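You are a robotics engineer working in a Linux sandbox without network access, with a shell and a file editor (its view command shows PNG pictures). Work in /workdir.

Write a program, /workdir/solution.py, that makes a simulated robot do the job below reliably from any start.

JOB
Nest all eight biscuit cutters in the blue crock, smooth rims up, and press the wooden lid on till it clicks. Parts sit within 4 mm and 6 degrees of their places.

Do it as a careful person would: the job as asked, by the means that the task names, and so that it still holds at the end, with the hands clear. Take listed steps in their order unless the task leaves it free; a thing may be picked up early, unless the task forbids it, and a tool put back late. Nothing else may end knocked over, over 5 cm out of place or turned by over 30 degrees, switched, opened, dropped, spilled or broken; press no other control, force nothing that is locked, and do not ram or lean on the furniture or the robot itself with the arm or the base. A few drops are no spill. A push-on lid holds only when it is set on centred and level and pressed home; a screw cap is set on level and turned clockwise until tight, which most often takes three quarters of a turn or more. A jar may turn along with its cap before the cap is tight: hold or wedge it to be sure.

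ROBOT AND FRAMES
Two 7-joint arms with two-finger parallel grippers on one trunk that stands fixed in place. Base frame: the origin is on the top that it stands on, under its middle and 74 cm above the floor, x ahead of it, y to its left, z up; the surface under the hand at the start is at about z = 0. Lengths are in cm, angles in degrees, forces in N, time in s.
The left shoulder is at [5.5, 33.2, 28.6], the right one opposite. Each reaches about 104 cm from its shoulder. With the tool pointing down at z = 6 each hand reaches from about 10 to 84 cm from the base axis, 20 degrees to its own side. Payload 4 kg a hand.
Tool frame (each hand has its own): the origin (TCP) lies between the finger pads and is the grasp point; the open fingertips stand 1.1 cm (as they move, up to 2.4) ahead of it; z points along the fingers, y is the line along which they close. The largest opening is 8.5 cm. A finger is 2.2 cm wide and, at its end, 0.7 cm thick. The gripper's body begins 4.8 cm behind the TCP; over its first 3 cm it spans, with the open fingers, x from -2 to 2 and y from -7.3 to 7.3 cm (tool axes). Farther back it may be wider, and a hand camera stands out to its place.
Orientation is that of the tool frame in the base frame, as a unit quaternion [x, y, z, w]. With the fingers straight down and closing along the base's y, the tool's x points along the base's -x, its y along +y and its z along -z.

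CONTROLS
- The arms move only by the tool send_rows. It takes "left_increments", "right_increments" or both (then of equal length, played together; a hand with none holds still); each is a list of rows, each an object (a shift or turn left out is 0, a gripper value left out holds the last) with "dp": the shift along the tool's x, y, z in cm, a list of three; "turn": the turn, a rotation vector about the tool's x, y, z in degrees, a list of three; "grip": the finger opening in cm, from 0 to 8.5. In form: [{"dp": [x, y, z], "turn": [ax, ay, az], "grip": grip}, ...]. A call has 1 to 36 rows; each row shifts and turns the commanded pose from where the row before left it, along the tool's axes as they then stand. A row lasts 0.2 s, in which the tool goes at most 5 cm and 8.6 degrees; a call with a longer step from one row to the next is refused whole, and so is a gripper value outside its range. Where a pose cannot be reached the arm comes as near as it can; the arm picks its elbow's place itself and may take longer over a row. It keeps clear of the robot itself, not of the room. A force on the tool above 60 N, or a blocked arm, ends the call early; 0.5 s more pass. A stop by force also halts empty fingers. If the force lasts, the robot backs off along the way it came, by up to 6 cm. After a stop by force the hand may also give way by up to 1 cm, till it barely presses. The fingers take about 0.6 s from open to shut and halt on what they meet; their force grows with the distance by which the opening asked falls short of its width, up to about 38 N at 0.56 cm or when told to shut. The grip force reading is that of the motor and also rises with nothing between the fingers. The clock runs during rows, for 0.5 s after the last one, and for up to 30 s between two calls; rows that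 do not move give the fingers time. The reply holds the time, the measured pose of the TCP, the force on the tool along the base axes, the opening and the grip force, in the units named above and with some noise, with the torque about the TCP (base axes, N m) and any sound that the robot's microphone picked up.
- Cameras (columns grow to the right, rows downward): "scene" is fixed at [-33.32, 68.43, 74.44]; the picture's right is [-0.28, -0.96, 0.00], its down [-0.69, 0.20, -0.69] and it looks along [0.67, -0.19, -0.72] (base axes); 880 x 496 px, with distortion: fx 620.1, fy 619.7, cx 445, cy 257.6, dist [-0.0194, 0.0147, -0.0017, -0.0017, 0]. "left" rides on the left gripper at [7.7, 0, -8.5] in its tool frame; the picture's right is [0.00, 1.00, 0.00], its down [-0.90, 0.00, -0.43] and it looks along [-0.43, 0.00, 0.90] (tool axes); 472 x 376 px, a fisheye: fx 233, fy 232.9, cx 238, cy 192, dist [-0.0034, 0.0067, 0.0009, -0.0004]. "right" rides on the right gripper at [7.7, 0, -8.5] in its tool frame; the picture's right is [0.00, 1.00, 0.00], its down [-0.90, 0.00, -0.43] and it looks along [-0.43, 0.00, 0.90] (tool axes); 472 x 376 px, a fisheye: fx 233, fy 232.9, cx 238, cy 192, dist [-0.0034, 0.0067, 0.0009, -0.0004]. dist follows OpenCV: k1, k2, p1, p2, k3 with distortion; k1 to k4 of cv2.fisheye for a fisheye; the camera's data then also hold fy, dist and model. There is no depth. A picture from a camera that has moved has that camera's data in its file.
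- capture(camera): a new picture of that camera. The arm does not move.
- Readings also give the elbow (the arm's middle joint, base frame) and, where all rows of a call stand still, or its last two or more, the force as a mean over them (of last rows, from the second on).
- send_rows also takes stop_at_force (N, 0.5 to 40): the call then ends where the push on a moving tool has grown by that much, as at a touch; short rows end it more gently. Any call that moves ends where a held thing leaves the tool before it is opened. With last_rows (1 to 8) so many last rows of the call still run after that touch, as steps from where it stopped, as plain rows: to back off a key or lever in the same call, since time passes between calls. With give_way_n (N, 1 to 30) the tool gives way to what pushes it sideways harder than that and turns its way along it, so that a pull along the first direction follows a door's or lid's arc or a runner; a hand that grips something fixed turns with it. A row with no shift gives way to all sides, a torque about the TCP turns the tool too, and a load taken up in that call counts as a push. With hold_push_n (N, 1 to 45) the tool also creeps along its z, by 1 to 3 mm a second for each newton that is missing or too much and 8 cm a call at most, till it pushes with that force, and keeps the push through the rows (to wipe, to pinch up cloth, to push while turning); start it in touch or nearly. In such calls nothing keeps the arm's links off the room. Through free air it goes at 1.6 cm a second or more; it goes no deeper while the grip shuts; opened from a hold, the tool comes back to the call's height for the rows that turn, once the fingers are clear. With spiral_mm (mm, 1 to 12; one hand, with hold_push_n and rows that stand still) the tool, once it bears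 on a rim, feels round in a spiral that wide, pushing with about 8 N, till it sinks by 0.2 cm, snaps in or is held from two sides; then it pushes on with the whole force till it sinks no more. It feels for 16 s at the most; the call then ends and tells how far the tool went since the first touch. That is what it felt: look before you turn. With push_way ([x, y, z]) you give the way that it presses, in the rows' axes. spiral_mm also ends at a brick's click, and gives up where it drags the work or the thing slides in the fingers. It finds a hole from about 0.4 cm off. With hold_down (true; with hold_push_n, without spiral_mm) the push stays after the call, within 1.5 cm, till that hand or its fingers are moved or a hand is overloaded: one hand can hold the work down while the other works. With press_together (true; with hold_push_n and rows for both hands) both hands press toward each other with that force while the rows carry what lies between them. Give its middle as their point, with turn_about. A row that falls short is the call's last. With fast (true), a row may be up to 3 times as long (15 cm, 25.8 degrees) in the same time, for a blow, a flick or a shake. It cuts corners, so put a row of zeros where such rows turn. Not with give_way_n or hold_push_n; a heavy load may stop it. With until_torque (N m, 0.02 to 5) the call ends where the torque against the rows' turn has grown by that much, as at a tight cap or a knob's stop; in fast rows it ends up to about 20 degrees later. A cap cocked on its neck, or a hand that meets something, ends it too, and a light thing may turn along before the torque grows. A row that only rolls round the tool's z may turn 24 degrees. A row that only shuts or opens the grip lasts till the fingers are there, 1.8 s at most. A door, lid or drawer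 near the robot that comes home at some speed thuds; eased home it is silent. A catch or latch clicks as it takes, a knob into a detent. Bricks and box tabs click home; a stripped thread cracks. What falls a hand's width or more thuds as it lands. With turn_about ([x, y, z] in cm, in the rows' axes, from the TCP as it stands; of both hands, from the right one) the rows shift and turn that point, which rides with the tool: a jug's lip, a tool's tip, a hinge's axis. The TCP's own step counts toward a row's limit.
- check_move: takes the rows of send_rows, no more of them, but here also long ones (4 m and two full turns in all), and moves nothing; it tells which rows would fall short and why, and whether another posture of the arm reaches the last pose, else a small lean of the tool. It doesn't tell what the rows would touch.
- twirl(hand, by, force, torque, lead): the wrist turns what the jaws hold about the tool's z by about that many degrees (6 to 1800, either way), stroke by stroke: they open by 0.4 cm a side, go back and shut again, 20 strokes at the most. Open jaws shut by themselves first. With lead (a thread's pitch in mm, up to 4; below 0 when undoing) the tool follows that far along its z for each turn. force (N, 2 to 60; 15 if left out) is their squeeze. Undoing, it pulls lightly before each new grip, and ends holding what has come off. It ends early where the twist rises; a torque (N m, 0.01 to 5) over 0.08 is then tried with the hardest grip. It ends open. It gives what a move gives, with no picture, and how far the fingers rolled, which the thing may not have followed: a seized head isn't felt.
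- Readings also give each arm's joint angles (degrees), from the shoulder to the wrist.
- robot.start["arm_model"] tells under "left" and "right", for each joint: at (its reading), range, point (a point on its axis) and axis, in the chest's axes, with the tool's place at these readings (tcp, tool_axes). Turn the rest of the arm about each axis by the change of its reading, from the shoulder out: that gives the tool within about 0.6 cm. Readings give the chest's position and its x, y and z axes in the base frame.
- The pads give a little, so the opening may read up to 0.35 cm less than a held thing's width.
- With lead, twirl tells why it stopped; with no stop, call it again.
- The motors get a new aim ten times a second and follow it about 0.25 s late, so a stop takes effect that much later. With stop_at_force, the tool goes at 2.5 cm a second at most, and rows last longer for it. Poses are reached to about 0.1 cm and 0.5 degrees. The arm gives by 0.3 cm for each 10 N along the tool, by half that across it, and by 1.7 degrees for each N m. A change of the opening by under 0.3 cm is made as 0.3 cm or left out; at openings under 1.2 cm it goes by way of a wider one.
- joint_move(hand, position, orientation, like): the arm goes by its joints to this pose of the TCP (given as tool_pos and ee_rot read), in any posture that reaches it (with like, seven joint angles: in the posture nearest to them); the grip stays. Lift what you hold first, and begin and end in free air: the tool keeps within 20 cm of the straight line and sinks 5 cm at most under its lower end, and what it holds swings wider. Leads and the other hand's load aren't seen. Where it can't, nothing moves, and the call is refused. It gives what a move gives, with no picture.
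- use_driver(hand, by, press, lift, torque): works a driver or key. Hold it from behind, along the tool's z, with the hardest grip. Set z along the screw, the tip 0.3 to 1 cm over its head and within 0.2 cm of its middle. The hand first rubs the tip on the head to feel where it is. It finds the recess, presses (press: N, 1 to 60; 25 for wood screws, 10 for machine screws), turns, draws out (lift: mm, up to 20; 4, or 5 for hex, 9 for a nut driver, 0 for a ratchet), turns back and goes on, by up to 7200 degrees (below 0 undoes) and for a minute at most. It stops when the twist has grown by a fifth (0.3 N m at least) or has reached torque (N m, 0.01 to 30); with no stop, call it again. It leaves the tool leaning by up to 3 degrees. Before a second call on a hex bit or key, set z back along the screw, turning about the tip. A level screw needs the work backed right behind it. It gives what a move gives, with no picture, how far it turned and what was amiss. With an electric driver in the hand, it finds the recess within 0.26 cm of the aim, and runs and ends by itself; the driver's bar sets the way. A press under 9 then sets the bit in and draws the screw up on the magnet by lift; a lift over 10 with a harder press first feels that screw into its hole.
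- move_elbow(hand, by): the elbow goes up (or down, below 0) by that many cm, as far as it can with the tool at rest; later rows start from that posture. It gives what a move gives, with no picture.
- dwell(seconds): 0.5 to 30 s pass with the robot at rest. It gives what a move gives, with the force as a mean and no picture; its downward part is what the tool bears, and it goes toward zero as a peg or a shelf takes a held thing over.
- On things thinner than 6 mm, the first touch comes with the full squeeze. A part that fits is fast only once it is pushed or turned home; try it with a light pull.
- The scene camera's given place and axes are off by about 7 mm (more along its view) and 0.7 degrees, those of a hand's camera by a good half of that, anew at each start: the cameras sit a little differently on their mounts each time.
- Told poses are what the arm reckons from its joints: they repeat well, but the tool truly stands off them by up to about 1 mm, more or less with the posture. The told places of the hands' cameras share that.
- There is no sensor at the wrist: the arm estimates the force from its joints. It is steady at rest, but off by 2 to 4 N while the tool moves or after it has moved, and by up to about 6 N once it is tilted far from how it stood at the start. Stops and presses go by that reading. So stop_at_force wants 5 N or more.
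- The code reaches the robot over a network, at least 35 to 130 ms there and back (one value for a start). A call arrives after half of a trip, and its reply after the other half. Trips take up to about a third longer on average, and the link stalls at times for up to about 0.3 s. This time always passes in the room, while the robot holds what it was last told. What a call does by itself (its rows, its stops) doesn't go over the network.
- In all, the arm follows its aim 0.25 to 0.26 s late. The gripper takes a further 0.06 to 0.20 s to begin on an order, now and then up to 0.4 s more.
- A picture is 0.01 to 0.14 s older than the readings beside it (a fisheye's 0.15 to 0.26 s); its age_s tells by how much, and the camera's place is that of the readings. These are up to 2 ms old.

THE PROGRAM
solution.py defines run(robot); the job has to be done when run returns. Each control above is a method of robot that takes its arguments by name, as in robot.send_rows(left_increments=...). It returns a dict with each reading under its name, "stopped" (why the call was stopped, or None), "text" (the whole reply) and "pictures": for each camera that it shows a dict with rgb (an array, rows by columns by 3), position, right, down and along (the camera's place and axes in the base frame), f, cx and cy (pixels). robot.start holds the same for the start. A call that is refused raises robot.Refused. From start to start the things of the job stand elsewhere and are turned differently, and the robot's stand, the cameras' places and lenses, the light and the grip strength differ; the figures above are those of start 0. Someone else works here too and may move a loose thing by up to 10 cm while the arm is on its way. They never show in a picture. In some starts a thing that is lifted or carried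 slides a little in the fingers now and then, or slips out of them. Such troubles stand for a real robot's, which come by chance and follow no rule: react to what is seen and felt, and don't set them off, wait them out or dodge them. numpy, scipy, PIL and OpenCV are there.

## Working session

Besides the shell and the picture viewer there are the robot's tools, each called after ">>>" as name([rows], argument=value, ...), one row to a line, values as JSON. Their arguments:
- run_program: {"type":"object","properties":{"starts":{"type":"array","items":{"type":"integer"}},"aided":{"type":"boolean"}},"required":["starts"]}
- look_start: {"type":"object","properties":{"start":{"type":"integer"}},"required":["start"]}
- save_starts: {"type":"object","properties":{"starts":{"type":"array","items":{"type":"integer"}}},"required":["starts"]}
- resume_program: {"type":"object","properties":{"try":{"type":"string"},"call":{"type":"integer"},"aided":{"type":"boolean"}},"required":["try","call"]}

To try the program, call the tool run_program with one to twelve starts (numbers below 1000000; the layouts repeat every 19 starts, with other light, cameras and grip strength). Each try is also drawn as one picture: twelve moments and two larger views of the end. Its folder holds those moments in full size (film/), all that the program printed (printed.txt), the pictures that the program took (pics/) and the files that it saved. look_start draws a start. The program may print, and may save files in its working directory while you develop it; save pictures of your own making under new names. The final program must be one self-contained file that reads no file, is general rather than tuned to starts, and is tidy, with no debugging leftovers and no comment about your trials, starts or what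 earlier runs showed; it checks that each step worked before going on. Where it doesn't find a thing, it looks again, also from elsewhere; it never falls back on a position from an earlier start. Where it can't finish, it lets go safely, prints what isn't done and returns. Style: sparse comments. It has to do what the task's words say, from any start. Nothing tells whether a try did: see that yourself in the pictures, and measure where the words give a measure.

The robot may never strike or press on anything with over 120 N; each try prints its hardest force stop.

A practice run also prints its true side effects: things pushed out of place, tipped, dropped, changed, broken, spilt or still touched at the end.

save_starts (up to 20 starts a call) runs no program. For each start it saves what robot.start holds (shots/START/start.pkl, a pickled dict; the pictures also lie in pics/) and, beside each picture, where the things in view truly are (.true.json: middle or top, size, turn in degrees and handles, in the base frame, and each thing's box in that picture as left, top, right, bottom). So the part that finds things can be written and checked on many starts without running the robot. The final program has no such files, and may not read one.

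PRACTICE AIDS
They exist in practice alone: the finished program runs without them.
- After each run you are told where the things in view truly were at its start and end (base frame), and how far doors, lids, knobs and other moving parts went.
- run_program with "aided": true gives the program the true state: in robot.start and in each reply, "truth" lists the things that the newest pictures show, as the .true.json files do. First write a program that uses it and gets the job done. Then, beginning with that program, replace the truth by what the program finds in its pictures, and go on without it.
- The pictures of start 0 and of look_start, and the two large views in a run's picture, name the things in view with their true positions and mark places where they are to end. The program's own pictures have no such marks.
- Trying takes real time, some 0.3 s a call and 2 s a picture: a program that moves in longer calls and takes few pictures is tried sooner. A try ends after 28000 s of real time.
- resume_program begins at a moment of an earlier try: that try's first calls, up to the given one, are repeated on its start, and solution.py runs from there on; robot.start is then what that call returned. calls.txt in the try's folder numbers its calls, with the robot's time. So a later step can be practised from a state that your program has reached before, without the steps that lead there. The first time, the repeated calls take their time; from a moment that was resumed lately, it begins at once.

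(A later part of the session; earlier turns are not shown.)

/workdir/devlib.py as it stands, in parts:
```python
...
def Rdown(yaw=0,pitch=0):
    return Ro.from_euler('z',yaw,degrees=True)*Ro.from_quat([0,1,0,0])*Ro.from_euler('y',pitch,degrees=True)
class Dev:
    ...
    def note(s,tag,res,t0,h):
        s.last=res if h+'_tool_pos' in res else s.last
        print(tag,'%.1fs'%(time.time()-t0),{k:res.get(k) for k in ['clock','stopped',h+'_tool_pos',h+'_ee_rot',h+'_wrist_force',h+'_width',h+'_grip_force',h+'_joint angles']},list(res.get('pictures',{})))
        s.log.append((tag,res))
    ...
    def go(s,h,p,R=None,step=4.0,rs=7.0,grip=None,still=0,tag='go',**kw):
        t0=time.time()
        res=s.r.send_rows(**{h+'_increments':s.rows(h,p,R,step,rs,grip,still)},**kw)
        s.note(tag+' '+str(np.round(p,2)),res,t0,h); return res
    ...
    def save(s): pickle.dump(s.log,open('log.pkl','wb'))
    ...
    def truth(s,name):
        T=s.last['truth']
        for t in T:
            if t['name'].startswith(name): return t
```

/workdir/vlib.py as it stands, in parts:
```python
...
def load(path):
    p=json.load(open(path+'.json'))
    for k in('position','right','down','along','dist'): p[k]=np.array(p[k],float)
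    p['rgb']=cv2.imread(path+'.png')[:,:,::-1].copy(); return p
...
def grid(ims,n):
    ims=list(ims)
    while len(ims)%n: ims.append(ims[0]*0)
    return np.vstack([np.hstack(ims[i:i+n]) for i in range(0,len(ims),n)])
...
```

```bash
cd /workdir; cat > pl.sh <<'E'
grep -E "^(go|grip|  fix|   TRUE|stopped|heard|sound)" $1/printed.txt | sed -E "s/'(left|right)_//g; s/'//g; s/ \[\]//; s/stopped: None, //; s/size: \[[^]]*\], //; s/ biscuit cutter//; s/\{clock: [0-9.]*, //; s/tool_pos/p/; s/ee_rot/q/; s/wrist_force/F/; s/joint angles/j/; s/grip_force/gf/; s/, /,/g"
E
bash pl.sh runs/003_start1 | cut -c1-210
```

```text
go [ 35 -25  35] 3.3s p: [34.94,-25.02,35.0],q: [0.0,1.0,0.002,0.0],F: [-0.9,2.5,2.1],width: 8.51,gf: 0.1,j: [23.6,-1.7,8.4,100.3,0.0,81.3,164.8]}
go [57.2 28.3  9. ] 2.4s p: [57.14,28.22,8.88],q: [0.001,1.0,0.001,-0.001],F: [-0.9,0.3,0.1],width: 5.13,gf: 0.0,j: [22.4,43.1,28.6,90.5,-24.1,52.7,-165.5]}
go [57.2 28.3  3.4] 1.8s p: [57.31,28.33,3.68],q: [0.0,1.0,0.0,0.0],F: [-0.6,0.3,4.9],width: 5.04,gf: 0.0,j: [20.9,47.9,26.4,92.3,-27.2,46.3,-163.0]}
  fix [57.2 28.3  3.4] 2.3s p: [57.26,28.34,3.47],q: [0.0,1.0,0.0,0.002],F: [1.1,1.7,7.8],width: 5.04,gf: 0.1,j: [20.9,48.0,26.3,92.5,-27.4,45.8,-162.8]}
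  fix [57.2 28.3  3.4] 1.8s p: [57.27,28.33,3.44],q: [0.0,1.0,0.0,0.002],F: [1.4,1.5,8.5],width: 5.04,gf: 0.1,j: [20.9,48.1,26.3,92.6,-27.4,45.6,-162.8]}
grip 7.10 3.5s p: [57.23,28.34,3.45],q: [0.0,1.0,0.0,0.002],F: [0.3,1.0,2.0],width: 6.89,gf: 0.0,j: [21.0,48.0,26.3,92.7,-27.4,45.6,-162.8]}
   TRUE {name: white,centre: [57.0,28.3,1.6],yaw: -157.0,tilt: 0,foot_top_z: [0.0,3.2]}
go [57.2 28.3  9. ] 2.2s p: [57.02,28.3,8.74],q: [0.0,1.0,-0.001,-0.001],F: [0.9,-0.5,-1.0],width: 7.13,gf: 0.0,j: [22.5,43.2,29.1,90.9,-24.9,52.6,-164.7]}
   TRUE {name: white,centre: [57.8,28.3,1.6],yaw: -157.0,tilt: 0,foot_top_z: [0.0,3.2]}
go [34.9 25.6  9. ] 2.7s p: [34.9,25.55,9.11],q: [0.0,1.0,-0.002,0.0],F: [0.2,1.2,0.7],width: 7.13,gf: 0.0,j: [46.1,24.6,41.8,132.1,-31.1,32.9,-160.1]}
  fix [34.9 25.6  9. ] 2.2s p: [34.92,25.58,8.97],q: [0.0,1.0,0.004,-0.002],F: [-0.6,-0.6,0.4],width: 7.13,gf: 0.0,j: [46.7,25.1,42.1,131.9,-30.8,33.0,-160.8]}
  fix [34.9 25.6  9. ] 1.0s p: [34.91,25.59,8.98],q: [0.0,1.0,-0.001,-0.001],F: [0.1,-0.5,1.7],width: 7.13,gf: 0.1,j: [45.9,24.9,41.6,132.1,-31.3,32.9,-159.9]}
   TRUE {name: white,centre: [57.8,28.3,1.6],yaw: -157.0,tilt: 0,foot_top_z: [0.0,3.2]}
go [34.9 25.6  3.7] 2.8s stopped: "stopped in row 5 (left hand): the force on the tool changed by as much as was asked; the commanded pose now lies on the rows line,as far along as the tool got",p: [34.9,25.53,
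   TRUE {name: white,centre: [57.8,28.3,1.6],yaw: -157.0,tilt: 0,foot_top_z: [0.0,3.2]}
grip 5.10 1.7s p: [34.95,25.57,5.82],q: [0.0,1.0,-0.003,-0.001],F: [-0.4,-0.6,1.6],width: 5.17,gf: 0.1,j: [39.9,29.4,34.8,133.8,-39.2,26.8,-152.7]}
   TRUE {name: white,centre: [57.8,28.3,1.6],yaw: -157.0,tilt: 0,foot_top_z: [0.0,3.2]}
go [34.9 25.6  9. ] 1.1s p: [34.8,25.59,8.99],q: [0.0,1.0,0.002,0.004],F: [1.8,-1.0,-0.8],width: 5.17,gf: 0.0,j: [47.0,24.7,42.4,132.7,-31.5,32.1,-160.0]}
   TRUE {name: white,centre: [57.8,28.3,1.6],yaw: -157.0,tilt: 0,foot_top_z: [0.0,3.2]}
go [39.  42.4  9. ] 2.1s p: [38.96,42.45,8.95],q: [0.001,1.0,0.001,-0.002],F: [1.4,0.7,0.7],width: 4.36,gf: 0.1,j: [14.2,29.2,41.0,124.3,-31.6,37.3,-130.8]}
go [39.  42.4  3.4] 1.8s p: [39.01,42.36,3.49],q: [-0.003,1.0,-0.003,-0.003],F: [2.8,-0.7,2.4],width: 4.25,gf: 0.1,j: [7.2,36.2,32.3,126.3,-41.5,28.7,-122.6]}
  fix [39.  42.4  3.4] 1.2s p: [38.98,42.38,3.47],q: [0.001,1.0,0.002,0.002],F: [2.1,-0.8,3.3],width: 4.2,gf: 0.1,j: [7.2,35.9,31.9,126.9,-41.9,27.5,-121.9]}
  fix [39.  42.4  3.4] 1.6s p: [39.04,42.37,3.44],q: [0.001,1.0,0.002,0.003],F: [1.9,-1.4,5.9],width: 4.2,gf: 0.1,j: [7.1,36.0,31.7,127.0,-42.0,27.4,-121.8]}
grip 6.30 3.4s p: [39.0,42.35,3.47],q: [0.001,1.0,0.002,0.002],F: [2.9,-1.2,0.3],width: 6.49,gf: 0.1,j: [7.3,36.0,32.0,126.9,-41.9,27.5,-122.0]}
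   TRUE {name: teal,centre: [39.0,42.4,1.7],yaw: -170.0,tilt: 1,foot_top_z: [0.1,3.4]}
go [39.  42.4  9. ] 1.9s p: [39.07,42.51,8.83],q: [0.0,1.0,-0.002,-0.001],F: [-0.4,0.0,-2.3],width: 6.27,gf: 0.1,j: [13.8,29.5,41.1,124.2,-32.6,37.6,-129.6]}
   TRUE {name: teal,centre: [38.6,42.2,1.6],yaw: -169.0,tilt: 0,foot_top_z: [0.0,3.2]}
go [34.9 25.6  9. ] 1.7s p: [34.9,25.54,8.98],q: [-0.001,1.0,0.0,0.0],F: [0.1,1.9,0.5],width: 6.27,gf: 0.0,j: [47.8,25.4,44.0,132.3,-33.1,33.3,-158.2]}
  fix [34.9 25.6  9. ] 2.2s p: [34.93,25.57,9.0],q: [-0.001,1.0,-0.002,0.0],F: [0.1,1.8,0.4],width: 6.27,gf: 0.1,j: [47.6,25.4,44.0,132.3,-33.1,33.3,-158.0]}
  fix [34.9 25.6  9. ] 0.7s p: [34.92,25.67,9.0],q: [-0.001,1.0,0.003,0.0],F: [0.4,0.1,1.1],width: 6.27,gf: 0.0,j: [48.2,25.5,44.4,132.2,-32.6,33.4,-158.7]}
   TRUE {name: teal,centre: [38.6,42.2,1.6],yaw: -169.0,tilt: 0,foot_top_z: [0.0,3.2]}
go [34.9 25.6  3.7] 2.2s stopped: "stopped in row 5 (left hand): the force on the tool changed by as much as was asked; the commanded pose now lies on the rows line,as far along as the tool got",p: [34.88,25.63
   TRUE {name: teal,centre: [38.6,42.2,1.6],yaw: -169.0,tilt: 0,foot_top_z: [0.0,3.2]}
grip 4.30 1.2s p: [34.89,25.63,5.5],q: [-0.001,1.0,-0.001,0.0],F: [-0.5,0.7,-1.1],width: 4.29,gf: 0.1,j: [41.1,30.3,36.3,134.1,-41.7,26.8,-150.3]}
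   TRUE {name: teal,centre: [38.6,42.2,1.6],yaw: -169.0,tilt: 0,foot_top_z: [0.0,3.2]}
go [34.9 25.6  9. ] 0.9s p: [34.99,25.56,9.04],q: [0.003,1.0,-0.002,0.0],F: [-0.6,0.7,-1.6],width: 4.29,gf: 0.0,j: [47.8,25.4,44.2,132.1,-33.2,33.6,-157.4]}
   TRUE {name: teal,centre: [38.6,42.2,1.6],yaw: -169.0,tilt: 0,foot_top_z: [0.0,3.2]}
go [37.1 10.3  9. ] 1.3s p: [36.98,10.3,8.88],q: [0.0,1.0,0.003,-0.001],F: [0.4,0.2,0.3],width: 7.88,gf: 0.1,j: [78.2,42.6,63.7,117.1,-49.0,52.9,-167.2]}
go [37.1 10.3  4. ] 2.1s p: [37.21,10.38,3.97],q: [-0.001,1.0,0.003,-0.001],F: [0.8,0.0,-0.1],width: 7.88,gf: 0.1,j: [73.6,47.5,57.0,118.9,-56.8,47.3,-161.3]}
  fix [37.1 10.3  4. ] 1.1s p: [37.12,10.29,3.99],q: [-0.001,1.0,-0.002,0.0],F: [-0.2,2.1,0.1],width: 7.88,gf: 0.1,j: [73.5,47.2,56.8,119.3,-57.4,47.0,-160.7]}
grip 0.00 2.8s p: [37.08,10.2,4.08],q: [-0.001,1.0,-0.002,0.0],F: [0.8,2.3,0.8],width: 6.64,gf: 25.9,j: [73.7,47.1,56.9,119.2,-57.2,47.1,-161.1]}
   TRUE {name: green,centre: [37.1,10.2,1.6],yaw: 175.0,tilt: 0,foot_top_z: [0.0,3.2]}
go [37.1 10.3 10. ] 2.0s p: [37.08,10.32,9.93],q: [-0.001,1.0,-0.002,0.0],F: [1.4,-1.4,-1.8],width: 6.64,gf: 25.9,j: [78.3,41.0,64.2,116.8,-47.5,53.5,-168.1]}
   TRUE {name: green,centre: [37.1,10.3,7.5],yaw: 175.0,tilt: 0,foot_top_z: [5.9,9.1]}
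go [34.9 25.6 10. ] 3.1s p: [34.89,25.65,10.02],q: [0.004,1.0,-0.002,0.0],F: [-1.0,-1.2,0.1],width: 6.64,gf: 25.9,j: [61.9,31.5,66.3,132.0,-44.4,43.5,-143.3]}
  fix [34.9 25.6 10. ] 1.6s p: [35.0,25.55,10.02],q: [-0.001,1.0,0.004,-0.001],F: [0.1,-0.2,-0.5],width: 6.64,gf: 25.1,j: [62.7,32.2,66.8,131.5,-44.0,43.9,-144.8]}
  fix [34.9 25.6 10. ] 2.6s p: [34.88,25.59,10.03],q: [-0.001,1.0,0.0,0.004],F: [0.9,0.8,0.1],width: 6.64,gf: 25.8,j: [62.5,31.4,66.6,132.5,-44.7,42.8,-143.8]}
   TRUE {name: green,centre: [34.9,25.6,7.6],yaw: 175.0,tilt: 1,foot_top_z: [5.9,9.2]}
go [34.9 25.6  4.5] 7.1s stopped: "stopped in row 6 (left hand): the force on the tool changed by as much as was asked; the commanded pose now lies on the rows line,as far along as the tool got",p: [34.87,25.62
   TRUE {name: green,centre: [34.9,25.6,3.1],yaw: 175.0,tilt: 0,foot_top_z: [1.5,4.7]}
grip 7.10 2.9s p: [34.87,25.61,5.52],q: [-0.001,1.0,-0.001,-0.001],F: [-0.2,0.0,-0.2],width: 7.08,gf: 0.1,j: [54.3,37.1,56.5,134.5,-56.2,37.3,-134.1]}
   TRUE {name: green,centre: [34.9,25.6,2.6],yaw: 175.0,tilt: 0,foot_top_z: [1.0,4.2]}
go [34.9 25.6  9. ] 2.0s p: [34.89,25.61,9.0],q: [-0.001,1.0,-0.001,0.001],F: [-1.1,-0.6,-0.9],width: 7.15,gf: 0.1,j: [60.1,32.7,63.9,132.8,-46.9,41.8,-141.9]}
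   TRUE {name: green,centre: [34.8,25.6,2.6],yaw: 175.0,tilt: 0,foot_top_z: [1.0,4.2]}
go [41.4  1.4  9. ] 4.3s p: [41.38,1.43,8.93],q: [0.002,1.0,0.002,-0.001],F: [0.5,0.0,0.0],width: 5.57,gf: 0.0,j: [79.8,53.6,67.3,99.7,-54.1,66.2,-175.4]}
go [41.4  1.4  4. ] 3.8s p: [41.29,1.23,4.08],q: [0.002,1.0,0.002,-0.001],F: [0.7,1.6,0.1],width: 5.57,gf: 0.0,j: [78.2,57.6,63.0,101.3,-58.9,61.3,-172.7]}
  fix [41.4  1.4  4. ] 1.3s p: [41.4,1.42,4.02],q: [-0.002,1.0,-0.003,-0.001],F: [-0.7,1.8,-1.5],width: 5.57,gf: 0.1,j: [77.8,57.4,62.9,101.9,-59.5,61.0,-172.3]}
grip 0.00 3.6s p: [41.41,1.42,4.01],q: [-0.002,1.0,-0.003,0.0],F: [-0.8,2.0,-1.5],width: 4.25,gf: 25.1,j: [77.8,57.4,62.9,101.9,-59.5,61.0,-172.3]}
   TRUE {name: red,centre: [41.4,1.4,1.6],yaw: -29.0,tilt: 0,foot_top_z: [0.0,3.2]}
go [41.4  1.4 10. ] 2.7s p: [41.44,1.43,9.96],q: [0.002,1.0,-0.001,0.001],F: [1.6,-0.6,-0.4],width: 4.25,gf: 26.2,j: [80.5,53.3,69.3,99.4,-54.2,67.7,-175.1]}
   TRUE {name: red,centre: [41.4,1.4,7.5],yaw: -29.0,tilt: 0,foot_top_z: [5.9,9.1]}
go [34.9 25.6 10. ] 4.6s p: [34.75,25.53,10.05],q: [-0.002,1.0,0.002,0.0],F: [0.2,0.2,1.4],width: 4.25,gf: 26.0,j: [66.7,37.1,75.4,132.3,-49.9,49.4,-137.2]}
  fix [34.9 25.6 10. ] 2.5s p: [34.96,25.64,10.03],q: [-0.002,1.0,0.002,0.0],F: [-0.7,-0.3,0.9],width: 4.25,gf: 25.9,j: [66.2,37.2,75.2,132.0,-50.0,49.5,-137.0]}
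  fix [34.9 25.6 10. ] 2.0s p: [34.85,25.58,9.96],q: [0.003,1.0,-0.003,0.001],F: [-0.1,-0.3,1.0],width: 4.25,gf: 25.8,j: [65.7,36.8,74.7,132.3,-50.4,49.2,-135.9]}
   TRUE {name: red,centre: [34.8,25.6,7.5],yaw: -29.0,tilt: 0,foot_top_z: [5.9,9.2]}
go [34.9 25.6  4.5] 5.7s stopped: "stopped in row 6 (left hand): the force on the tool changed by as much as was asked; the commanded pose now lies on the rows line,as far along as the tool got",p: [34.87,25.63
   TRUE {name: red,centre: [34.8,25.6,3.4],yaw: -29.0,tilt: 0,foot_top_z: [1.8,5.0]}
grip 4.70 4.1s p: [34.87,25.64,5.84],q: [-0.001,1.0,0.001,0.0],F: [-0.3,0.1,1.4],width: 4.73,gf: 0.1,j: [59.8,41.7,66.4,134.5,-60.4,44.4,-128.8]}
   TRUE {name: red,centre: [34.8,25.6,2.6],yaw: -30.0,tilt: 0,foot_top_z: [1.0,4.2]}
go [34.9 25.6  9. ] 2.3s p: [34.98,25.62,9.05],q: [-0.002,1.0,0.0,0.001],F: [-0.7,0.2,-1.2],width: 4.73,gf: 0.0,j: [64.3,37.9,72.6,132.7,-52.2,47.9,-135.4]}
   TRUE {name: red,centre: [34.8,25.6,2.6],yaw: -30.0,tilt: 0,foot_top_z: [1.0,4.2]}
go [30.8  2.7  9. ] 4.7s p: [30.6,2.71,8.99],q: [0.004,1.0,-0.002,-0.001],F: [-0.5,0.4,-1.9],width: 4.0,gf: 0.0,j: [96.7,50.2,74.8,116.5,-57.2,62.4,-173.5]}
go [30.8  2.7  4. ] 2.8s p: [30.83,2.75,3.92],q: [0.0,1.0,0.003,-0.002],F: [0.6,1.0,0.6],width: 4.0,gf: 0.2,j: [93.2,55.2,68.6,117.9,-64.2,58.1,-169.7]}
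  fix [30.8  2.7  4. ] 1.2s p: [30.83,2.65,4.08],q: [0.0,1.0,-0.003,-0.001],F: [0.4,2.1,0.2],width: 4.0,gf: 0.0,j: [93.2,54.8,68.6,118.2,-64.6,57.8,-169.2]}
  fix [30.8  2.7  4. ] 2.1s p: [30.77,2.71,4.0],q: [-0.001,1.0,0.0,0.002],F: [0.6,0.8,-0.5],width: 4.0,gf: 0.0,j: [93.6,55.0,68.7,118.4,-64.6,57.5,-169.5]}
grip 0.00 2.5s p: [30.75,2.74,3.97],q: [-0.001,1.0,0.0,0.002],F: [-0.8,0.1,0.0],width: 2.64,gf: 25.8,j: [93.6,55.0,68.7,118.5,-64.6,57.5,-169.4]}
   TRUE {name: purple,centre: [30.8,2.7,1.6],yaw: 64.0,tilt: 0,foot_top_z: [0.0,3.2]}
go [30.8  2.7 10. ] 2.4s p: [30.84,2.78,9.99],q: [0.0,1.0,0.002,-0.001],F: [0.9,0.9,-0.8],width: 2.64,gf: 26.0,j: [97.5,50.7,77.5,115.4,-56.3,65.0,-174.3]}
   TRUE {name: purple,centre: [30.9,2.8,7.6],yaw: 64.0,tilt: 0,foot_top_z: [6.0,9.2]}
go [34.9 25.6 10. ] 4.2s p: [34.84,25.53,9.9],q: [0.0,1.0,-0.002,-0.001],F: [-0.4,-3.8,0.2],width: 2.64,gf: 26.1,j: [67.1,40.0,78.5,132.1,-52.7,52.7,-133.3]}
  fix [34.9 25.6 10. ] 1.8s p: [34.99,25.53,10.03],q: [0.0,1.0,-0.001,-0.001],F: [-0.4,-3.5,-0.1],width: 2.64,gf: 25.8,j: [67.2,40.0,78.7,131.9,-52.4,52.9,-133.6]}
  fix [34.9 25.6 10. ] 1.6s p: [34.96,25.64,10.01],q: [0.0,1.0,0.003,0.003],F: [-1.1,0.2,-0.7],width: 2.64,gf: 26.5,j: [68.0,40.1,79.1,132.3,-52.5,52.2,-133.8]}
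   TRUE {name: purple,centre: [35.0,25.6,7.6],yaw: 64.0,tilt: 1,foot_top_z: [6.0,9.3]}
go [34.9 25.6  4.5] 4.3s stopped: "stopped in row 3 (left hand): the force on the tool changed by as much as was asked; the commanded pose now lies on the rows line,as far along as the tool got",p: [34.93,25.68
   TRUE {name: purple,centre: [35.0,25.7,5.8],yaw: 64.0,tilt: 0,foot_top_z: [4.2,7.4]}
grip 3.10 3.6s p: [34.83,25.66,8.15],q: [0.0,1.0,-0.001,0.003],F: [0.9,1.7,2.0],width: 3.17,gf: 0.1,j: [64.8,41.5,75.1,133.8,-57.0,50.0,-129.9]}
   TRUE {name: purple,centre: [34.9,25.6,5.7],yaw: 64.0,tilt: 7,foot_top_z: [3.9,7.5]}
go [34.9 25.6  9. ] 1.7s p: [34.89,25.64,9.0],q: [0.0,1.0,0.003,-0.002],F: [0.2,0.1,-1.1],width: 3.17,gf: 0.0,j: [66.1,41.1,76.8,132.6,-54.3,51.5,-132.4]}
   TRUE {name: purple,centre: [34.9,25.5,5.7],yaw: 65.0,tilt: 7,foot_top_z: [3.9,7.5]}
go [50.5 12.4  9. ] 3.3s p: [50.59,12.27,9.01],q: [0.0,1.0,0.001,-0.001],F: [-0.8,1.2,0.4],width: 4.05,gf: 0.1,j: [62.1,55.6,68.4,96.0,-55.3,68.9,-159.7]}
go [50.5 12.4  4. ] 2.5s p: [50.49,12.46,4.03],q: [-0.001,1.0,-0.003,0.002],F: [-0.1,0.1,2.1],width: 4.05,gf: 0.0,j: [61.0,59.9,65.3,99.0,-61.4,64.1,-155.4]}
  fix [50.5 12.4  4. ] 0.8s p: [50.53,12.34,3.99],q: [0.0,1.0,0.001,-0.002],F: [1.0,1.2,1.4],width: 4.05,gf: 0.1,j: [60.9,60.3,65.3,98.0,-60.8,64.8,-156.3]}
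  fix [50.5 12.4  4. ] 0.8s p: [50.45,12.43,4.01],q: [0.0,1.0,0.001,0.003],F: [0.4,0.4,-1.2],width: 4.05,gf: 0.1,j: [61.2,60.1,65.5,98.7,-61.0,64.1,-155.9]}
grip 0.00 0.9s p: [50.46,12.42,4.02],q: [0.0,1.0,0.001,0.003],F: [0.2,0.3,-0.9],width: 2.44,gf: 25.4,j: [61.3,60.1,65.5,98.7,-61.0,64.1,-155.9]}
   TRUE {name: wooden lid,centre: [50.4,12.4,1.8],yaw: 171.0,tilt: 0,foot_top_z: [0.0,3.6]}
go [50.5 12.4 10. ] 1.4s p: [50.48,12.45,10.04],q: [0.0,1.0,-0.003,-0.001],F: [-1.5,-0.1,-2.8],width: 2.44,gf: 25.0,j: [62.2,54.6,69.2,96.1,-54.7,69.8,-159.4]}
   TRUE {name: wooden lid,centre: [50.5,12.4,7.8],yaw: 171.0,tilt: 1,foot_top_z: [5.9,9.7]}
go [34.9 25.6 10. ] 2.4s p: [34.91,25.55,10.0],q: [0.001,1.0,0.001,0.001],F: [2.1,1.3,-2.6],width: 2.44,gf: 26.1,j: [67.4,39.5,78.2,132.1,-52.1,52.0,-134.1]}
  fix [34.9 25.6 10. ] 0.9s p: [34.91,25.65,9.98],q: [0.001,1.0,0.0,0.001],F: [1.5,0.6,-0.1],width: 2.44,gf: 26.1,j: [67.1,39.5,78.1,132.2,-52.2,51.9,-133.9]}
  fix [34.9 25.6 10. ] 0.9s p: [34.95,25.56,10.05],q: [0.001,1.0,0.0,-0.001],F: [-0.4,0.4,-0.1],width: 2.44,gf: 26.0,j: [67.2,39.6,78.2,131.9,-51.9,52.4,-134.3]}
   TRUE {name: wooden lid,centre: [34.9,25.5,7.8],yaw: 171.0,tilt: 0,foot_top_z: [6.0,9.7]}
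go [34.9 25.6  6. ] 2.2s stopped: "stopped in row 3 (left hand): the force on the tool changed by as much as was asked; the commanded pose now lies on the rows line,as far along as the tool got",p: [34.88,25.72
   TRUE {name: wooden lid,centre: [34.9,25.7,6.2],yaw: 171.0,tilt: 0,foot_top_z: [4.4,8.0]}
stopped in row 3 (left hand): the force on the tool changed by as much as was asked; the commanded pose now lies on the rows line,as far along as the tool got
   TRUE {name: wooden lid,centre: [34.9,25.7,6.1],yaw: 171.0,tilt: 2,foot_top_z: [4.1,8.1]}
grip 4.00 2.5s p: [34.93,25.73,8.23],q: [0.0,1.0,-0.005,-0.003],F: [0.8,0.5,-0.1],width: 4.05,gf: 0.1,j: [63.3,41.0,74.0,133.1,-56.1,50.3,-130.2]}
   TRUE {name: wooden lid,centre: [34.9,25.9,5.9],yaw: 172.0,tilt: 9,foot_top_z: [3.3,8.6]}
go [34.9 25.6 15. ] 1.1s p: [34.76,25.43,14.01],q: [0.0,1.0,0.005,0.002],F: [-0.7,1.1,0.6],width: 4.05,gf: 0.0,j: [74.3,35.8,86.2,129.1,-43.5,56.7,-141.6]}
   TRUE {name: wooden lid,centre: [34.9,25.9,5.9],yaw: 172.0,tilt: 10,foot_top_z: [3.2,8.6]}
```

```bash
cd /workdir; python3 -c "
import pickle
L=pickle.load(open('runs/003_start1/log.pkl','rb'))
prev={}
for i,(tag,r) in enumerate(L):
    for t in r.get('truth',[]):
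        if t['name'][:4] in('ston',):
            k=(tuple(t['centre']),t['tilt'])
            if prev.get(t['name'])!=k: print(i+1,tag,r.get('clock'),t['name'],k); prev[t['name']]=k
for i,(tag,r) in enumerate(L):
    if r['stopped']: print(i+1,tag,r['left_tool_pos'],r['left_wrist_force'],r['left_moment'],r['left_width'])
"; ls runs/003_start1/pics | grep png | tr '\n' ' '
```

```text
1 go [ 35 -25  35] 2.2 stoneware crock ((34.9, 25.6, 2.2), 0)
61 go [34.9 25.6  9. ] 49.3 stoneware crock ((34.8, 25.6, 2.2), 0)
82 go [30.8  2.7  9. ] 69.1 stoneware crock ((34.7, 24.2, 2.2), 0)
120 cap None stoneware crock ((34.7, 24.1, 2.2), 0)
18 go [34.9 25.6  3.7] [34.9, 25.53, 5.89] [-1.7, 0.7, 1.7] [-0.15, -0.1, -0.06] 7.15
39 go [34.9 25.6  3.7] [34.88, 25.63, 5.5] [-0.8, 1.1, -0.5] [0.03, -0.06, -0.19] 6.27
58 go [34.9 25.6  4.5] [34.87, 25.62, 5.55] [-0.1, 0.2, 1.4] [-0.05, -0.05, -0.04] 6.64
77 go [34.9 25.6  4.5] [34.87, 25.63, 5.83] [-0.6, -0.2, 1.8] [-0.18, -0.04, -0.05] 4.25
97 go [34.9 25.6  4.5] [34.93, 25.68, 8.17] [1.4, 0.9, 2.2] [-0.19, 0.18, 0.05] 2.64
117 go [34.9 25.6  6. ] [34.88, 25.72, 8.41] [0.1, 1.1, 0.8] [-0.16, -0.06, 0.04] 2.44
000_left.png 000_right.png 000_scene.png 003_left.png 008_left.png 009_scene.png 011_left.png 013_left.png 018_left.png 019_scene.png 021_left.png 024_left.png 027_left.png 031_left.png 032_scene.png 034_left.png 036_left.png 041_left.png 042_scene.png 044_left.png 047_left.png 052_left.png 053_scene.png 055_left.png 057_left.png 062_left.png 063_scene.png 065_left.png 068_left.png 073_left.png 074_scene.png 076_left.png 078_left.png 083_left.png 084_scene.png 086_left.png 089_left.png 095_left.png 096_scene.png 098_left.png 100_left.png 105_left.png 106_scene.png 108_left.png 111_left.png 117_left.png 118_scene.png 120_left.png 122_left.png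 127_left.png 128_scene.png 130_left.png 131_scene.png 133_scene.png 136_left.png 
```

View /workdir/runs/003_start1/film.png

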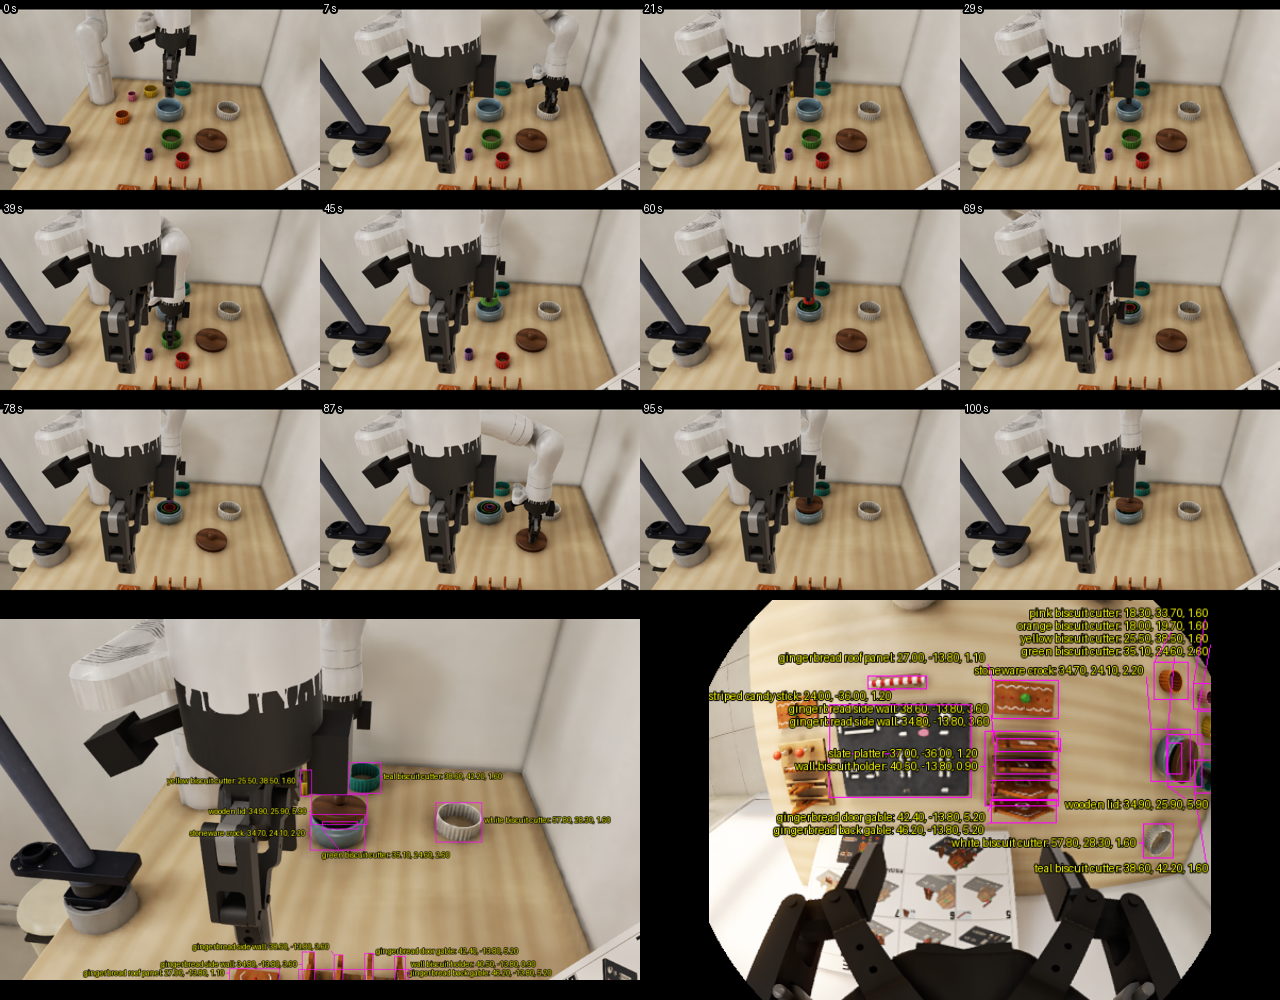

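```bash
cd /workdir; sed -n 78,84p runs/003_start1/calls.txt; cat devlib.py > solution.py; cat >> solution.py <<'E'
def run(robot):
    d=Dev(robot); h='left'; R=Rdown(0)
    def show(n): print('   TRUE',d.truth(n))
    d.go(h,[34.9,25.6,15],R,step=1); show('stone')
    d.go(h,[30.8,2.7,15],R,grip=3.9); show('stone')
    d.go(h,[30.8,2.7,9],R); show('stone')
    d.go(h,[45,15,12],Rdown(70)); show('stone')
    def raw(rows,tag):
        r=robot.send_rows(left_increments=rows); d.note('go '+tag,r,time.time(),h)
    for i in range(3): raw([{}],'zero')
    for i in range(4): raw([{'dp':[0.05,0,0]}],'x.05')
    for i in range(4): raw([{'dp':[0,0,0.5]}],'z.5')
    for i in range(4): raw([{'dp':[0,0,-0.5]},{},{}],'z-.5')
    for i in range(3): raw([{'dp':[0,0,2]},{'dp':[0,0,-2]}],'z+-2')
    for i in range(3): d.note('go dwell',robot.dwell(seconds=0.5),time.time(),h)
    show('stone')
    d.save()
E
```

```text
78 64.3 s capture
79 65.8 s send_rows
80 66.6 s send_rows
81 66.7 s capture
82 69.1 s send_rows
83 70.1 s send_rows
84 70.8 s send_rows
```

>>> resume_program(try="runs/003_start1", call=81, aided=true)

```text
start 1: the program ran to its end; ended at 94 s after 25 calls; force stops 0; side effects: none; picture: runs/004_start1/film.png
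truly, at the start (base frame, cm): stoneware crock middle [34.9, 25.6, 2.2], turned -66.0 degrees; white biscuit cutter middle [57.2, 28.3, 1.6], turned -158.0 degrees; teal biscuit cutter middle [39.0, 42.4, 1.6], turned -170.0 degrees; green biscuit cutter middle [37.1, 10.3, 1.6], turned 175.0 degrees; yellow biscuit cutter middle [25.5, 38.5, 1.6], turned -15.0 degrees; orange biscuit cutter middle [18.0, 19.7, 1.6], turned -124.0 degrees; red biscuit cutter middle [41.4, 1.4, 1.6], turned -28.0 degrees; pink biscuit cutter middle [18.3, 33.7, 1.6], turned 78.0 degrees; purple biscuit cutter middle [30.8, 2.7, 1.6], turned 64.0 degrees; wooden lid middle [50.5, 12.4, 1.8], turned 171.0 degrees; gingerbread door gable middle [42.4, -13.8, 5.2], turned -90.0 degrees; gingerbread side wall middle [38.6, -13.8, 3.6], turned -90.0 degrees; gingerbread side wall middle [34.8, -13.8, 3.6], turned -90.0 degrees; gingerbread back gable middle [46.2, -13.8, 5.2], turned -90.0 degrees; wall biscuit holder middle [40.5, -13.8, 0.9], turned -90.0 degrees; gingerbread roof panel middle [27.0, -13.8, 1.1], turned 0.0 degrees
truly, at the end (base frame, cm): stoneware crock middle [34.8, 25.6, 2.2], turned -66.0 degrees; white biscuit cutter middle [57.8, 28.3, 1.6], turned -157.0 degrees; teal biscuit cutter middle [38.6, 42.2, 1.6], turned -169.0 degrees; green biscuit cutter middle [31.7, 10.6, 1.6], turned 163.0 degrees; yellow biscuit cutter middle [25.5, 38.5, 1.6], turned -15.0 degrees; orange biscuit cutter middle [18.0, 19.7, 1.6], turned -124.0 degrees; red biscuit cutter middle [34.8, 25.6, 2.6], turned -30.0 degrees; pink biscuit cutter middle [18.3, 33.7, 1.6], turned 78.0 degrees; purple biscuit cutter middle [30.8, 2.7, 1.6], turned 64.0 degrees; wooden lid middle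 [50.5, 12.4, 1.8], turned 171.0 degrees; gingerbread side wall middle [38.6, -13.8, 3.6], turned -90.0 degrees; gingerbread side wall middle [34.8, -13.8, 3.6], turned -90.0 degrees; gingerbread door gable middle [42.4, -13.8, 5.2], turned -90.0 degrees; wall biscuit holder middle [40.5, -13.8, 0.9], turned -90.0 degrees; gingerbread back gable middle [46.2, -13.8, 5.2], turned -90.0 degrees; gingerbread roof panel middle [27.0, -13.8, 1.1], turned 0.0 degrees
 [80.6, 92.1, 119.2, 114.9, -78.9, 117.4, -175.6]} []
go z-.5 0.0s {'clock': 86.6, 'stopped': None, 'left_tool_pos': [37.09, 8.39, 9.93], 'left_ee_rot': [-0.276, 0.961, -0.001, -0.001], 'left_wrist_force': [1.1, 1.2, -1.8], 'left_width': 4.0, 'left_grip_force': 0.1, 'left_joint angles': [80.5, 91.4, 119.6, 114.6, -78.2, 117.4, -175.5]} []
go z-.5 0.0s {'clock': 87.8, 'stopped': None, 'left_tool_pos': [37.1, 8.38, 10.43], 'left_ee_rot': [-0.276, 0.961, -0.001, -0.001], 'left_wrist_force': [-1.2, -0.6, -3.2], 'left_width': 4.0, 'left_grip_force': 0.0, 'left_joint angles': [80.5, 90.8, 119.9, 114.3, -77.5, 117.5, -175.4]} []
go z+-2 0.0s {'clock': 88.8, 'stopped': None, 'left_tool_pos': [37.17, 8.4, 10.39], 'left_ee_rot': [-0.276, 0.961, -0.001, -0.001], 'left_wrist_force': [-1.1, 0.3, -1.3], 'left_width': 4.0, 'left_grip_force': 0.1, 'left_joint angles': [80.3, 90.9, 120.0, 114.3, -77.7, 117.7, -175.3]} []
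go z+-2 0.0s {'clock': 89.7, 'stopped': None, 'left_tool_pos': [37.15, 8.4, 10.4], 'left_ee_rot': [-0.276, 0.961, -0.001, -0.001], 'left_wrist_force': [0.2, -1.2, -1.9], 'left_width': 4.0, 'left_grip_force': 0.1, 'left_joint angles': [80.6, 90.5, 119.6, 114.3, -77.5, 117.1, -175.4]} []
go z+-2 0.0s {'clock': 90.7, 'stopped': None, 'left_tool_pos': [37.09, 8.36, 10.44], 'left_ee_rot': [-0.276, 0.961, -0.002, 0.0], 'left_wrist_force': [0.3, 1.4, -0.7], 'left_width': 4.0, 'left_grip_force': 0.0, 'left_joint angles': [80.5, 90.9, 120.1, 114.3, -77.6, 117.7, -175.4]} []
go dwell 0.0s {'clock': 91.8, 'stopped': None, 'left_tool_pos': [37.09, 8.37, 10.41], 'left_ee_rot': [-0.276, 0.961, -0.001, -0.001], 'left_wrist_force': [0.1, 1.4, -0.8], 'left_width': 4.0, 'left_grip_force': 0.1, 'left_joint angles': [80.5, 90.9, 120.1, 114.3, -77.6, 117.7, -175.4]} []
go dwell 0.0s {'clock': 92.8, 'stopped': None, 'left_tool_pos': [37.08, 8.36, 10.41], 'left_ee_rot': [-0.276, 0.961, -0.001, -0.001], 'left_wrist_force': [0.0, 1.4, -0.7], 'left_width': 4.0, 'left_grip_force': 0.1, 'left_joint angles': [80.5, 90.9, 120.1, 114.3, -77.6, 117.7, -175.4]} []
go dwell 0.0s {'clock': 93.9, 'stopped': None, 'left_tool_pos': [37.09, 8.36, 10.41], 'left_ee_rot': [-0.276, 0.961, -0.001, -0.001], 'left_wrist_force': [0.2, 1.5, -0.6], 'left_width': 4.0, 'left_grip_force': 0.0, 'left_joint angles': [80.5, 90.9, 120.1, 114.3, -77.6, 117.7, -175.4]} []
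   TRUE {'name': 'stoneware crock', 'centre': [34.8, 25.6, 2.2], 'size': [10.4, 10.4, 4.4], 'yaw': -66.0, 'tilt': 0, 'foot_top_z': [0.0, 4.4]}
```

```bash
cd /workdir; bash pl.sh runs/004_start1 | cut -c1-260
```

```text
go [34.9 25.6 15. ] 3.3s p: [34.83,25.62,14.95],q: [0.003,1.0,-0.001,-0.001],F: [-1.0,0.1,-3.0],width: 4.73,gf: 0.0,j: [73.8,32.0,84.5,128.1,-39.6,55.9,-144.9]}
   TRUE {name: stoneware crock,centre: [34.8,25.6,2.2],yaw: -66.0,tilt: 0,foot_top_z: [0.0,4.4]}
go [30.8  2.7 15. ] 3.1s p: [30.86,2.8,15.0],q: [0.0,1.0,0.002,0.001],F: [1.3,0.2,-2.2],width: 4.0,gf: 0.1,j: [101.4,53.1,90.5,112.1,-54.8,77.3,-173.1]}
   TRUE {name: stoneware crock,centre: [34.8,25.6,2.2],yaw: -66.0,tilt: 0,foot_top_z: [0.0,4.4]}
go [30.8  2.7  9. ] 2.3s p: [30.73,2.57,9.03],q: [0.001,1.0,-0.003,0.0],F: [-0.5,0.8,0.4],width: 4.0,gf: 0.0,j: [98.8,57.6,83.7,116.3,-62.7,71.4,-168.8]}
   TRUE {name: stoneware crock,centre: [34.8,25.6,2.2],yaw: -66.0,tilt: 0,foot_top_z: [0.0,4.4]}
go [45 15 12] 1.9s p: [37.32,8.49,10.44],q: [-0.276,0.961,-0.001,-0.001],F: [-1.8,1.1,0.2],width: 4.0,gf: 0.1,j: [80.2,90.8,119.9,114.2,-77.7,117.5,-175.3]}
   TRUE {name: stoneware crock,centre: [34.8,25.6,2.2],yaw: -66.0,tilt: 0,foot_top_z: [0.0,4.4]}
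go zero 0.0s p: [37.3,8.48,10.43],q: [-0.276,0.961,-0.001,-0.001],F: [-1.8,1.2,0.5],width: 4.0,gf: 0.0,j: [80.2,90.8,119.9,114.2,-77.6,117.5,-175.3]}
go zero 0.0s p: [37.3,8.48,10.43],q: [-0.276,0.961,-0.001,-0.001],F: [-1.8,1.2,0.4],width: 4.0,gf: 0.1,j: [80.2,90.8,119.9,114.2,-77.6,117.5,-175.3]}
go zero 0.0s p: [37.3,8.48,10.43],q: [-0.276,0.961,-0.001,-0.001],F: [-1.6,1.2,0.4],width: 4.0,gf: 0.1,j: [80.2,90.8,119.9,114.2,-77.6,117.5,-175.3]}
go x.05 0.0s p: [37.3,8.48,10.43],q: [-0.276,0.961,-0.001,-0.001],F: [-1.9,1.4,0.5],width: 4.0,gf: 0.1,j: [80.2,90.8,119.9,114.2,-77.6,117.5,-175.3]}
go x.05 0.0s p: [37.19,8.45,10.39],q: [-0.276,0.961,-0.001,-0.001],F: [0.1,1.0,0.1],width: 4.0,gf: 0.1,j: [80.4,90.8,119.9,114.3,-77.6,117.5,-175.3]}
go x.05 0.0s p: [37.19,8.45,10.39],q: [-0.276,0.961,-0.001,-0.001],F: [-0.2,1.3,0.4],width: 4.0,gf: 0.0,j: [80.4,90.8,119.9,114.3,-77.6,117.5,-175.3]}
go x.05 0.0s p: [37.1,8.4,10.41],q: [-0.276,0.961,-0.001,-0.001],F: [1.0,0.2,1.5],width: 4.0,gf: 0.1,j: [80.5,90.8,119.9,114.4,-77.5,117.5,-175.4]}
go z.5 0.0s p: [37.15,8.38,9.89],q: [-0.276,0.961,-0.001,-0.001],F: [-0.4,0.5,2.4],width: 4.0,gf: 0.1,j: [80.6,91.3,119.3,114.5,-78.2,117.2,-175.6]}
go z.5 0.0s p: [37.17,8.39,9.42],q: [-0.275,0.961,-0.001,0.0],F: [0.3,-0.1,2.4],width: 4.0,gf: 0.1,j: [80.7,91.7,118.9,114.8,-78.8,116.9,-175.7]}
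go z.5 0.0s p: [37.11,8.4,8.94],q: [-0.276,0.961,-0.001,-0.001],F: [0.4,0.9,2.1],width: 4.0,gf: 0.1,j: [80.5,92.8,119.1,115.1,-79.5,117.5,-175.6]}
go z.5 0.0s p: [37.06,8.37,8.43],q: [-0.276,0.961,-0.001,-0.001],F: [-0.2,0.5,1.7],width: 4.0,gf: 0.0,j: [80.7,93.3,118.6,115.5,-80.1,117.2,-175.7]}
go z-.5 0.0s p: [37.11,8.37,8.89],q: [-0.276,0.961,-0.001,-0.001],F: [1.6,-0.6,0.3],width: 4.0,gf: 0.0,j: [80.6,92.7,118.9,115.2,-79.6,117.3,-175.7]}
go z-.5 0.0s p: [37.12,8.38,9.41],q: [-0.276,0.961,-0.001,-0.001],F: [0.2,1.2,-0.5],width: 4.0,gf: 0.0,j: [80.6,92.1,119.2,114.9,-78.9,117.4,-175.6]}
go z-.5 0.0s p: [37.09,8.39,9.93],q: [-0.276,0.961,-0.001,-0.001],F: [1.1,1.2,-1.8],width: 4.0,gf: 0.1,j: [80.5,91.4,119.6,114.6,-78.2,117.4,-175.5]}
go z-.5 0.0s p: [37.1,8.38,10.43],q: [-0.276,0.961,-0.001,-0.001],F: [-1.2,-0.6,-3.2],width: 4.0,gf: 0.0,j: [80.5,90.8,119.9,114.3,-77.5,117.5,-175.4]}
go z+-2 0.0s p: [37.17,8.4,10.39],q: [-0.276,0.961,-0.001,-0.001],F: [-1.1,0.3,-1.3],width: 4.0,gf: 0.1,j: [80.3,90.9,120.0,114.3,-77.7,117.7,-175.3]}
go z+-2 0.0s p: [37.15,8.4,10.4],q: [-0.276,0.961,-0.001,-0.001],F: [0.2,-1.2,-1.9],width: 4.0,gf: 0.1,j: [80.6,90.5,119.6,114.3,-77.5,117.1,-175.4]}
go z+-2 0.0s p: [37.09,8.36,10.44],q: [-0.276,0.961,-0.002,0.0],F: [0.3,1.4,-0.7],width: 4.0,gf: 0.0,j: [80.5,90.9,120.1,114.3,-77.6,117.7,-175.4]}
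go dwell 0.0s p: [37.09,8.37,10.41],q: [-0.276,0.961,-0.001,-0.001],F: [0.1,1.4,-0.8],width: 4.0,gf: 0.1,j: [80.5,90.9,120.1,114.3,-77.6,117.7,-175.4]}
go dwell 0.0s p: [37.08,8.36,10.41],q: [-0.276,0.961,-0.001,-0.001],F: [0.0,1.4,-0.7],width: 4.0,gf: 0.1,j: [80.5,90.9,120.1,114.3,-77.6,117.7,-175.4]}
go dwell 0.0s p: [37.09,8.36,10.41],q: [-0.276,0.961,-0.001,-0.001],F: [0.2,1.5,-0.6],width: 4.0,gf: 0.0,j: [80.5,90.9,120.1,114.3,-77.6,117.7,-175.4]}
   TRUE {name: stoneware crock,centre: [34.8,25.6,2.2],yaw: -66.0,tilt: 0,foot_top_z: [0.0,4.4]}
```

```bash
cd /workdir; python3 -c "
import pickle
for run in ('003','004'):
  L=pickle.load(open(f'runs/{run}_start1/log.pkl','rb'))
  prev={}
  for i,(tag,r) in enumerate(L):
    for t in r.get('truth',[]):
        if t['name'][:4] in('gree',):
            k=(tuple(t['centre']),t['tilt'])
            if prev.get(t['name'])!=k: print(i+1,tag,r.get('clock'),t['name'],k); prev[t['name']]=k
from vlib import *
d='runs/003_start1/pics/'
ims=[cv2.resize(load(d+f'{n:03d}_left')['rgb'][100:376,70:400],None,fx=2,fy=2,interpolation=cv2.INTER_CUBIC) for n in (8,55,62,65,83,117)]
save('v/a.png',grid(ims,3))
"
```

```text
1 go [ 35 -25  35] 2.2 green biscuit cutter ((37.1, 10.3, 1.6), 0)
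49 grip 0.00 40.4 green biscuit cutter ((37.1, 10.2, 1.6), 0)
51 go [37.1 10.3 10. ] 41.5 green biscuit cutter ((37.1, 10.3, 7.5), 0)
52 cap None green biscuit cutter ((37.1, 10.3, 7.4), 0)
53 go [34.9 25.6 10. ] 42.9 green biscuit cutter ((34.9, 25.6, 7.6), 0)
54   fix [34.9 25.6 10. ] 43.8 green biscuit cutter ((35.0, 25.6, 7.6), 1)
55   fix [34.9 25.6 10. ] 44.6 green biscuit cutter ((34.9, 25.6, 7.6), 1)
56 cap None green biscuit cutter ((34.9, 25.6, 7.5), 1)
58 go [34.9 25.6  4.5] 47.5 green biscuit cutter ((34.9, 25.6, 3.1), 0)
60 grip 7.10 48.5 green biscuit cutter ((34.9, 25.6, 2.6), 0)
61 go [34.9 25.6  9. ] 49.3 green biscuit cutter ((34.8, 25.6, 2.6), 0)
79 grip 4.70 65.8 green biscuit cutter ((34.9, 25.6, 2.6), 0)
80 go [34.9 25.6  9. ] 66.6 green biscuit cutter ((35.0, 25.6, 5.8), 0)
82 go [30.8  2.7  9. ] 69.1 green biscuit cutter ((35.1, 24.6, 2.6), 0)
1 go [34.9 25.6 15. ] 68.4 green biscuit cutter ((34.8, 25.6, 11.7), 0)
2 go [30.8  2.7 15. ] 71.0 green biscuit cutter ((31.7, 10.6, 1.6), 180)
```

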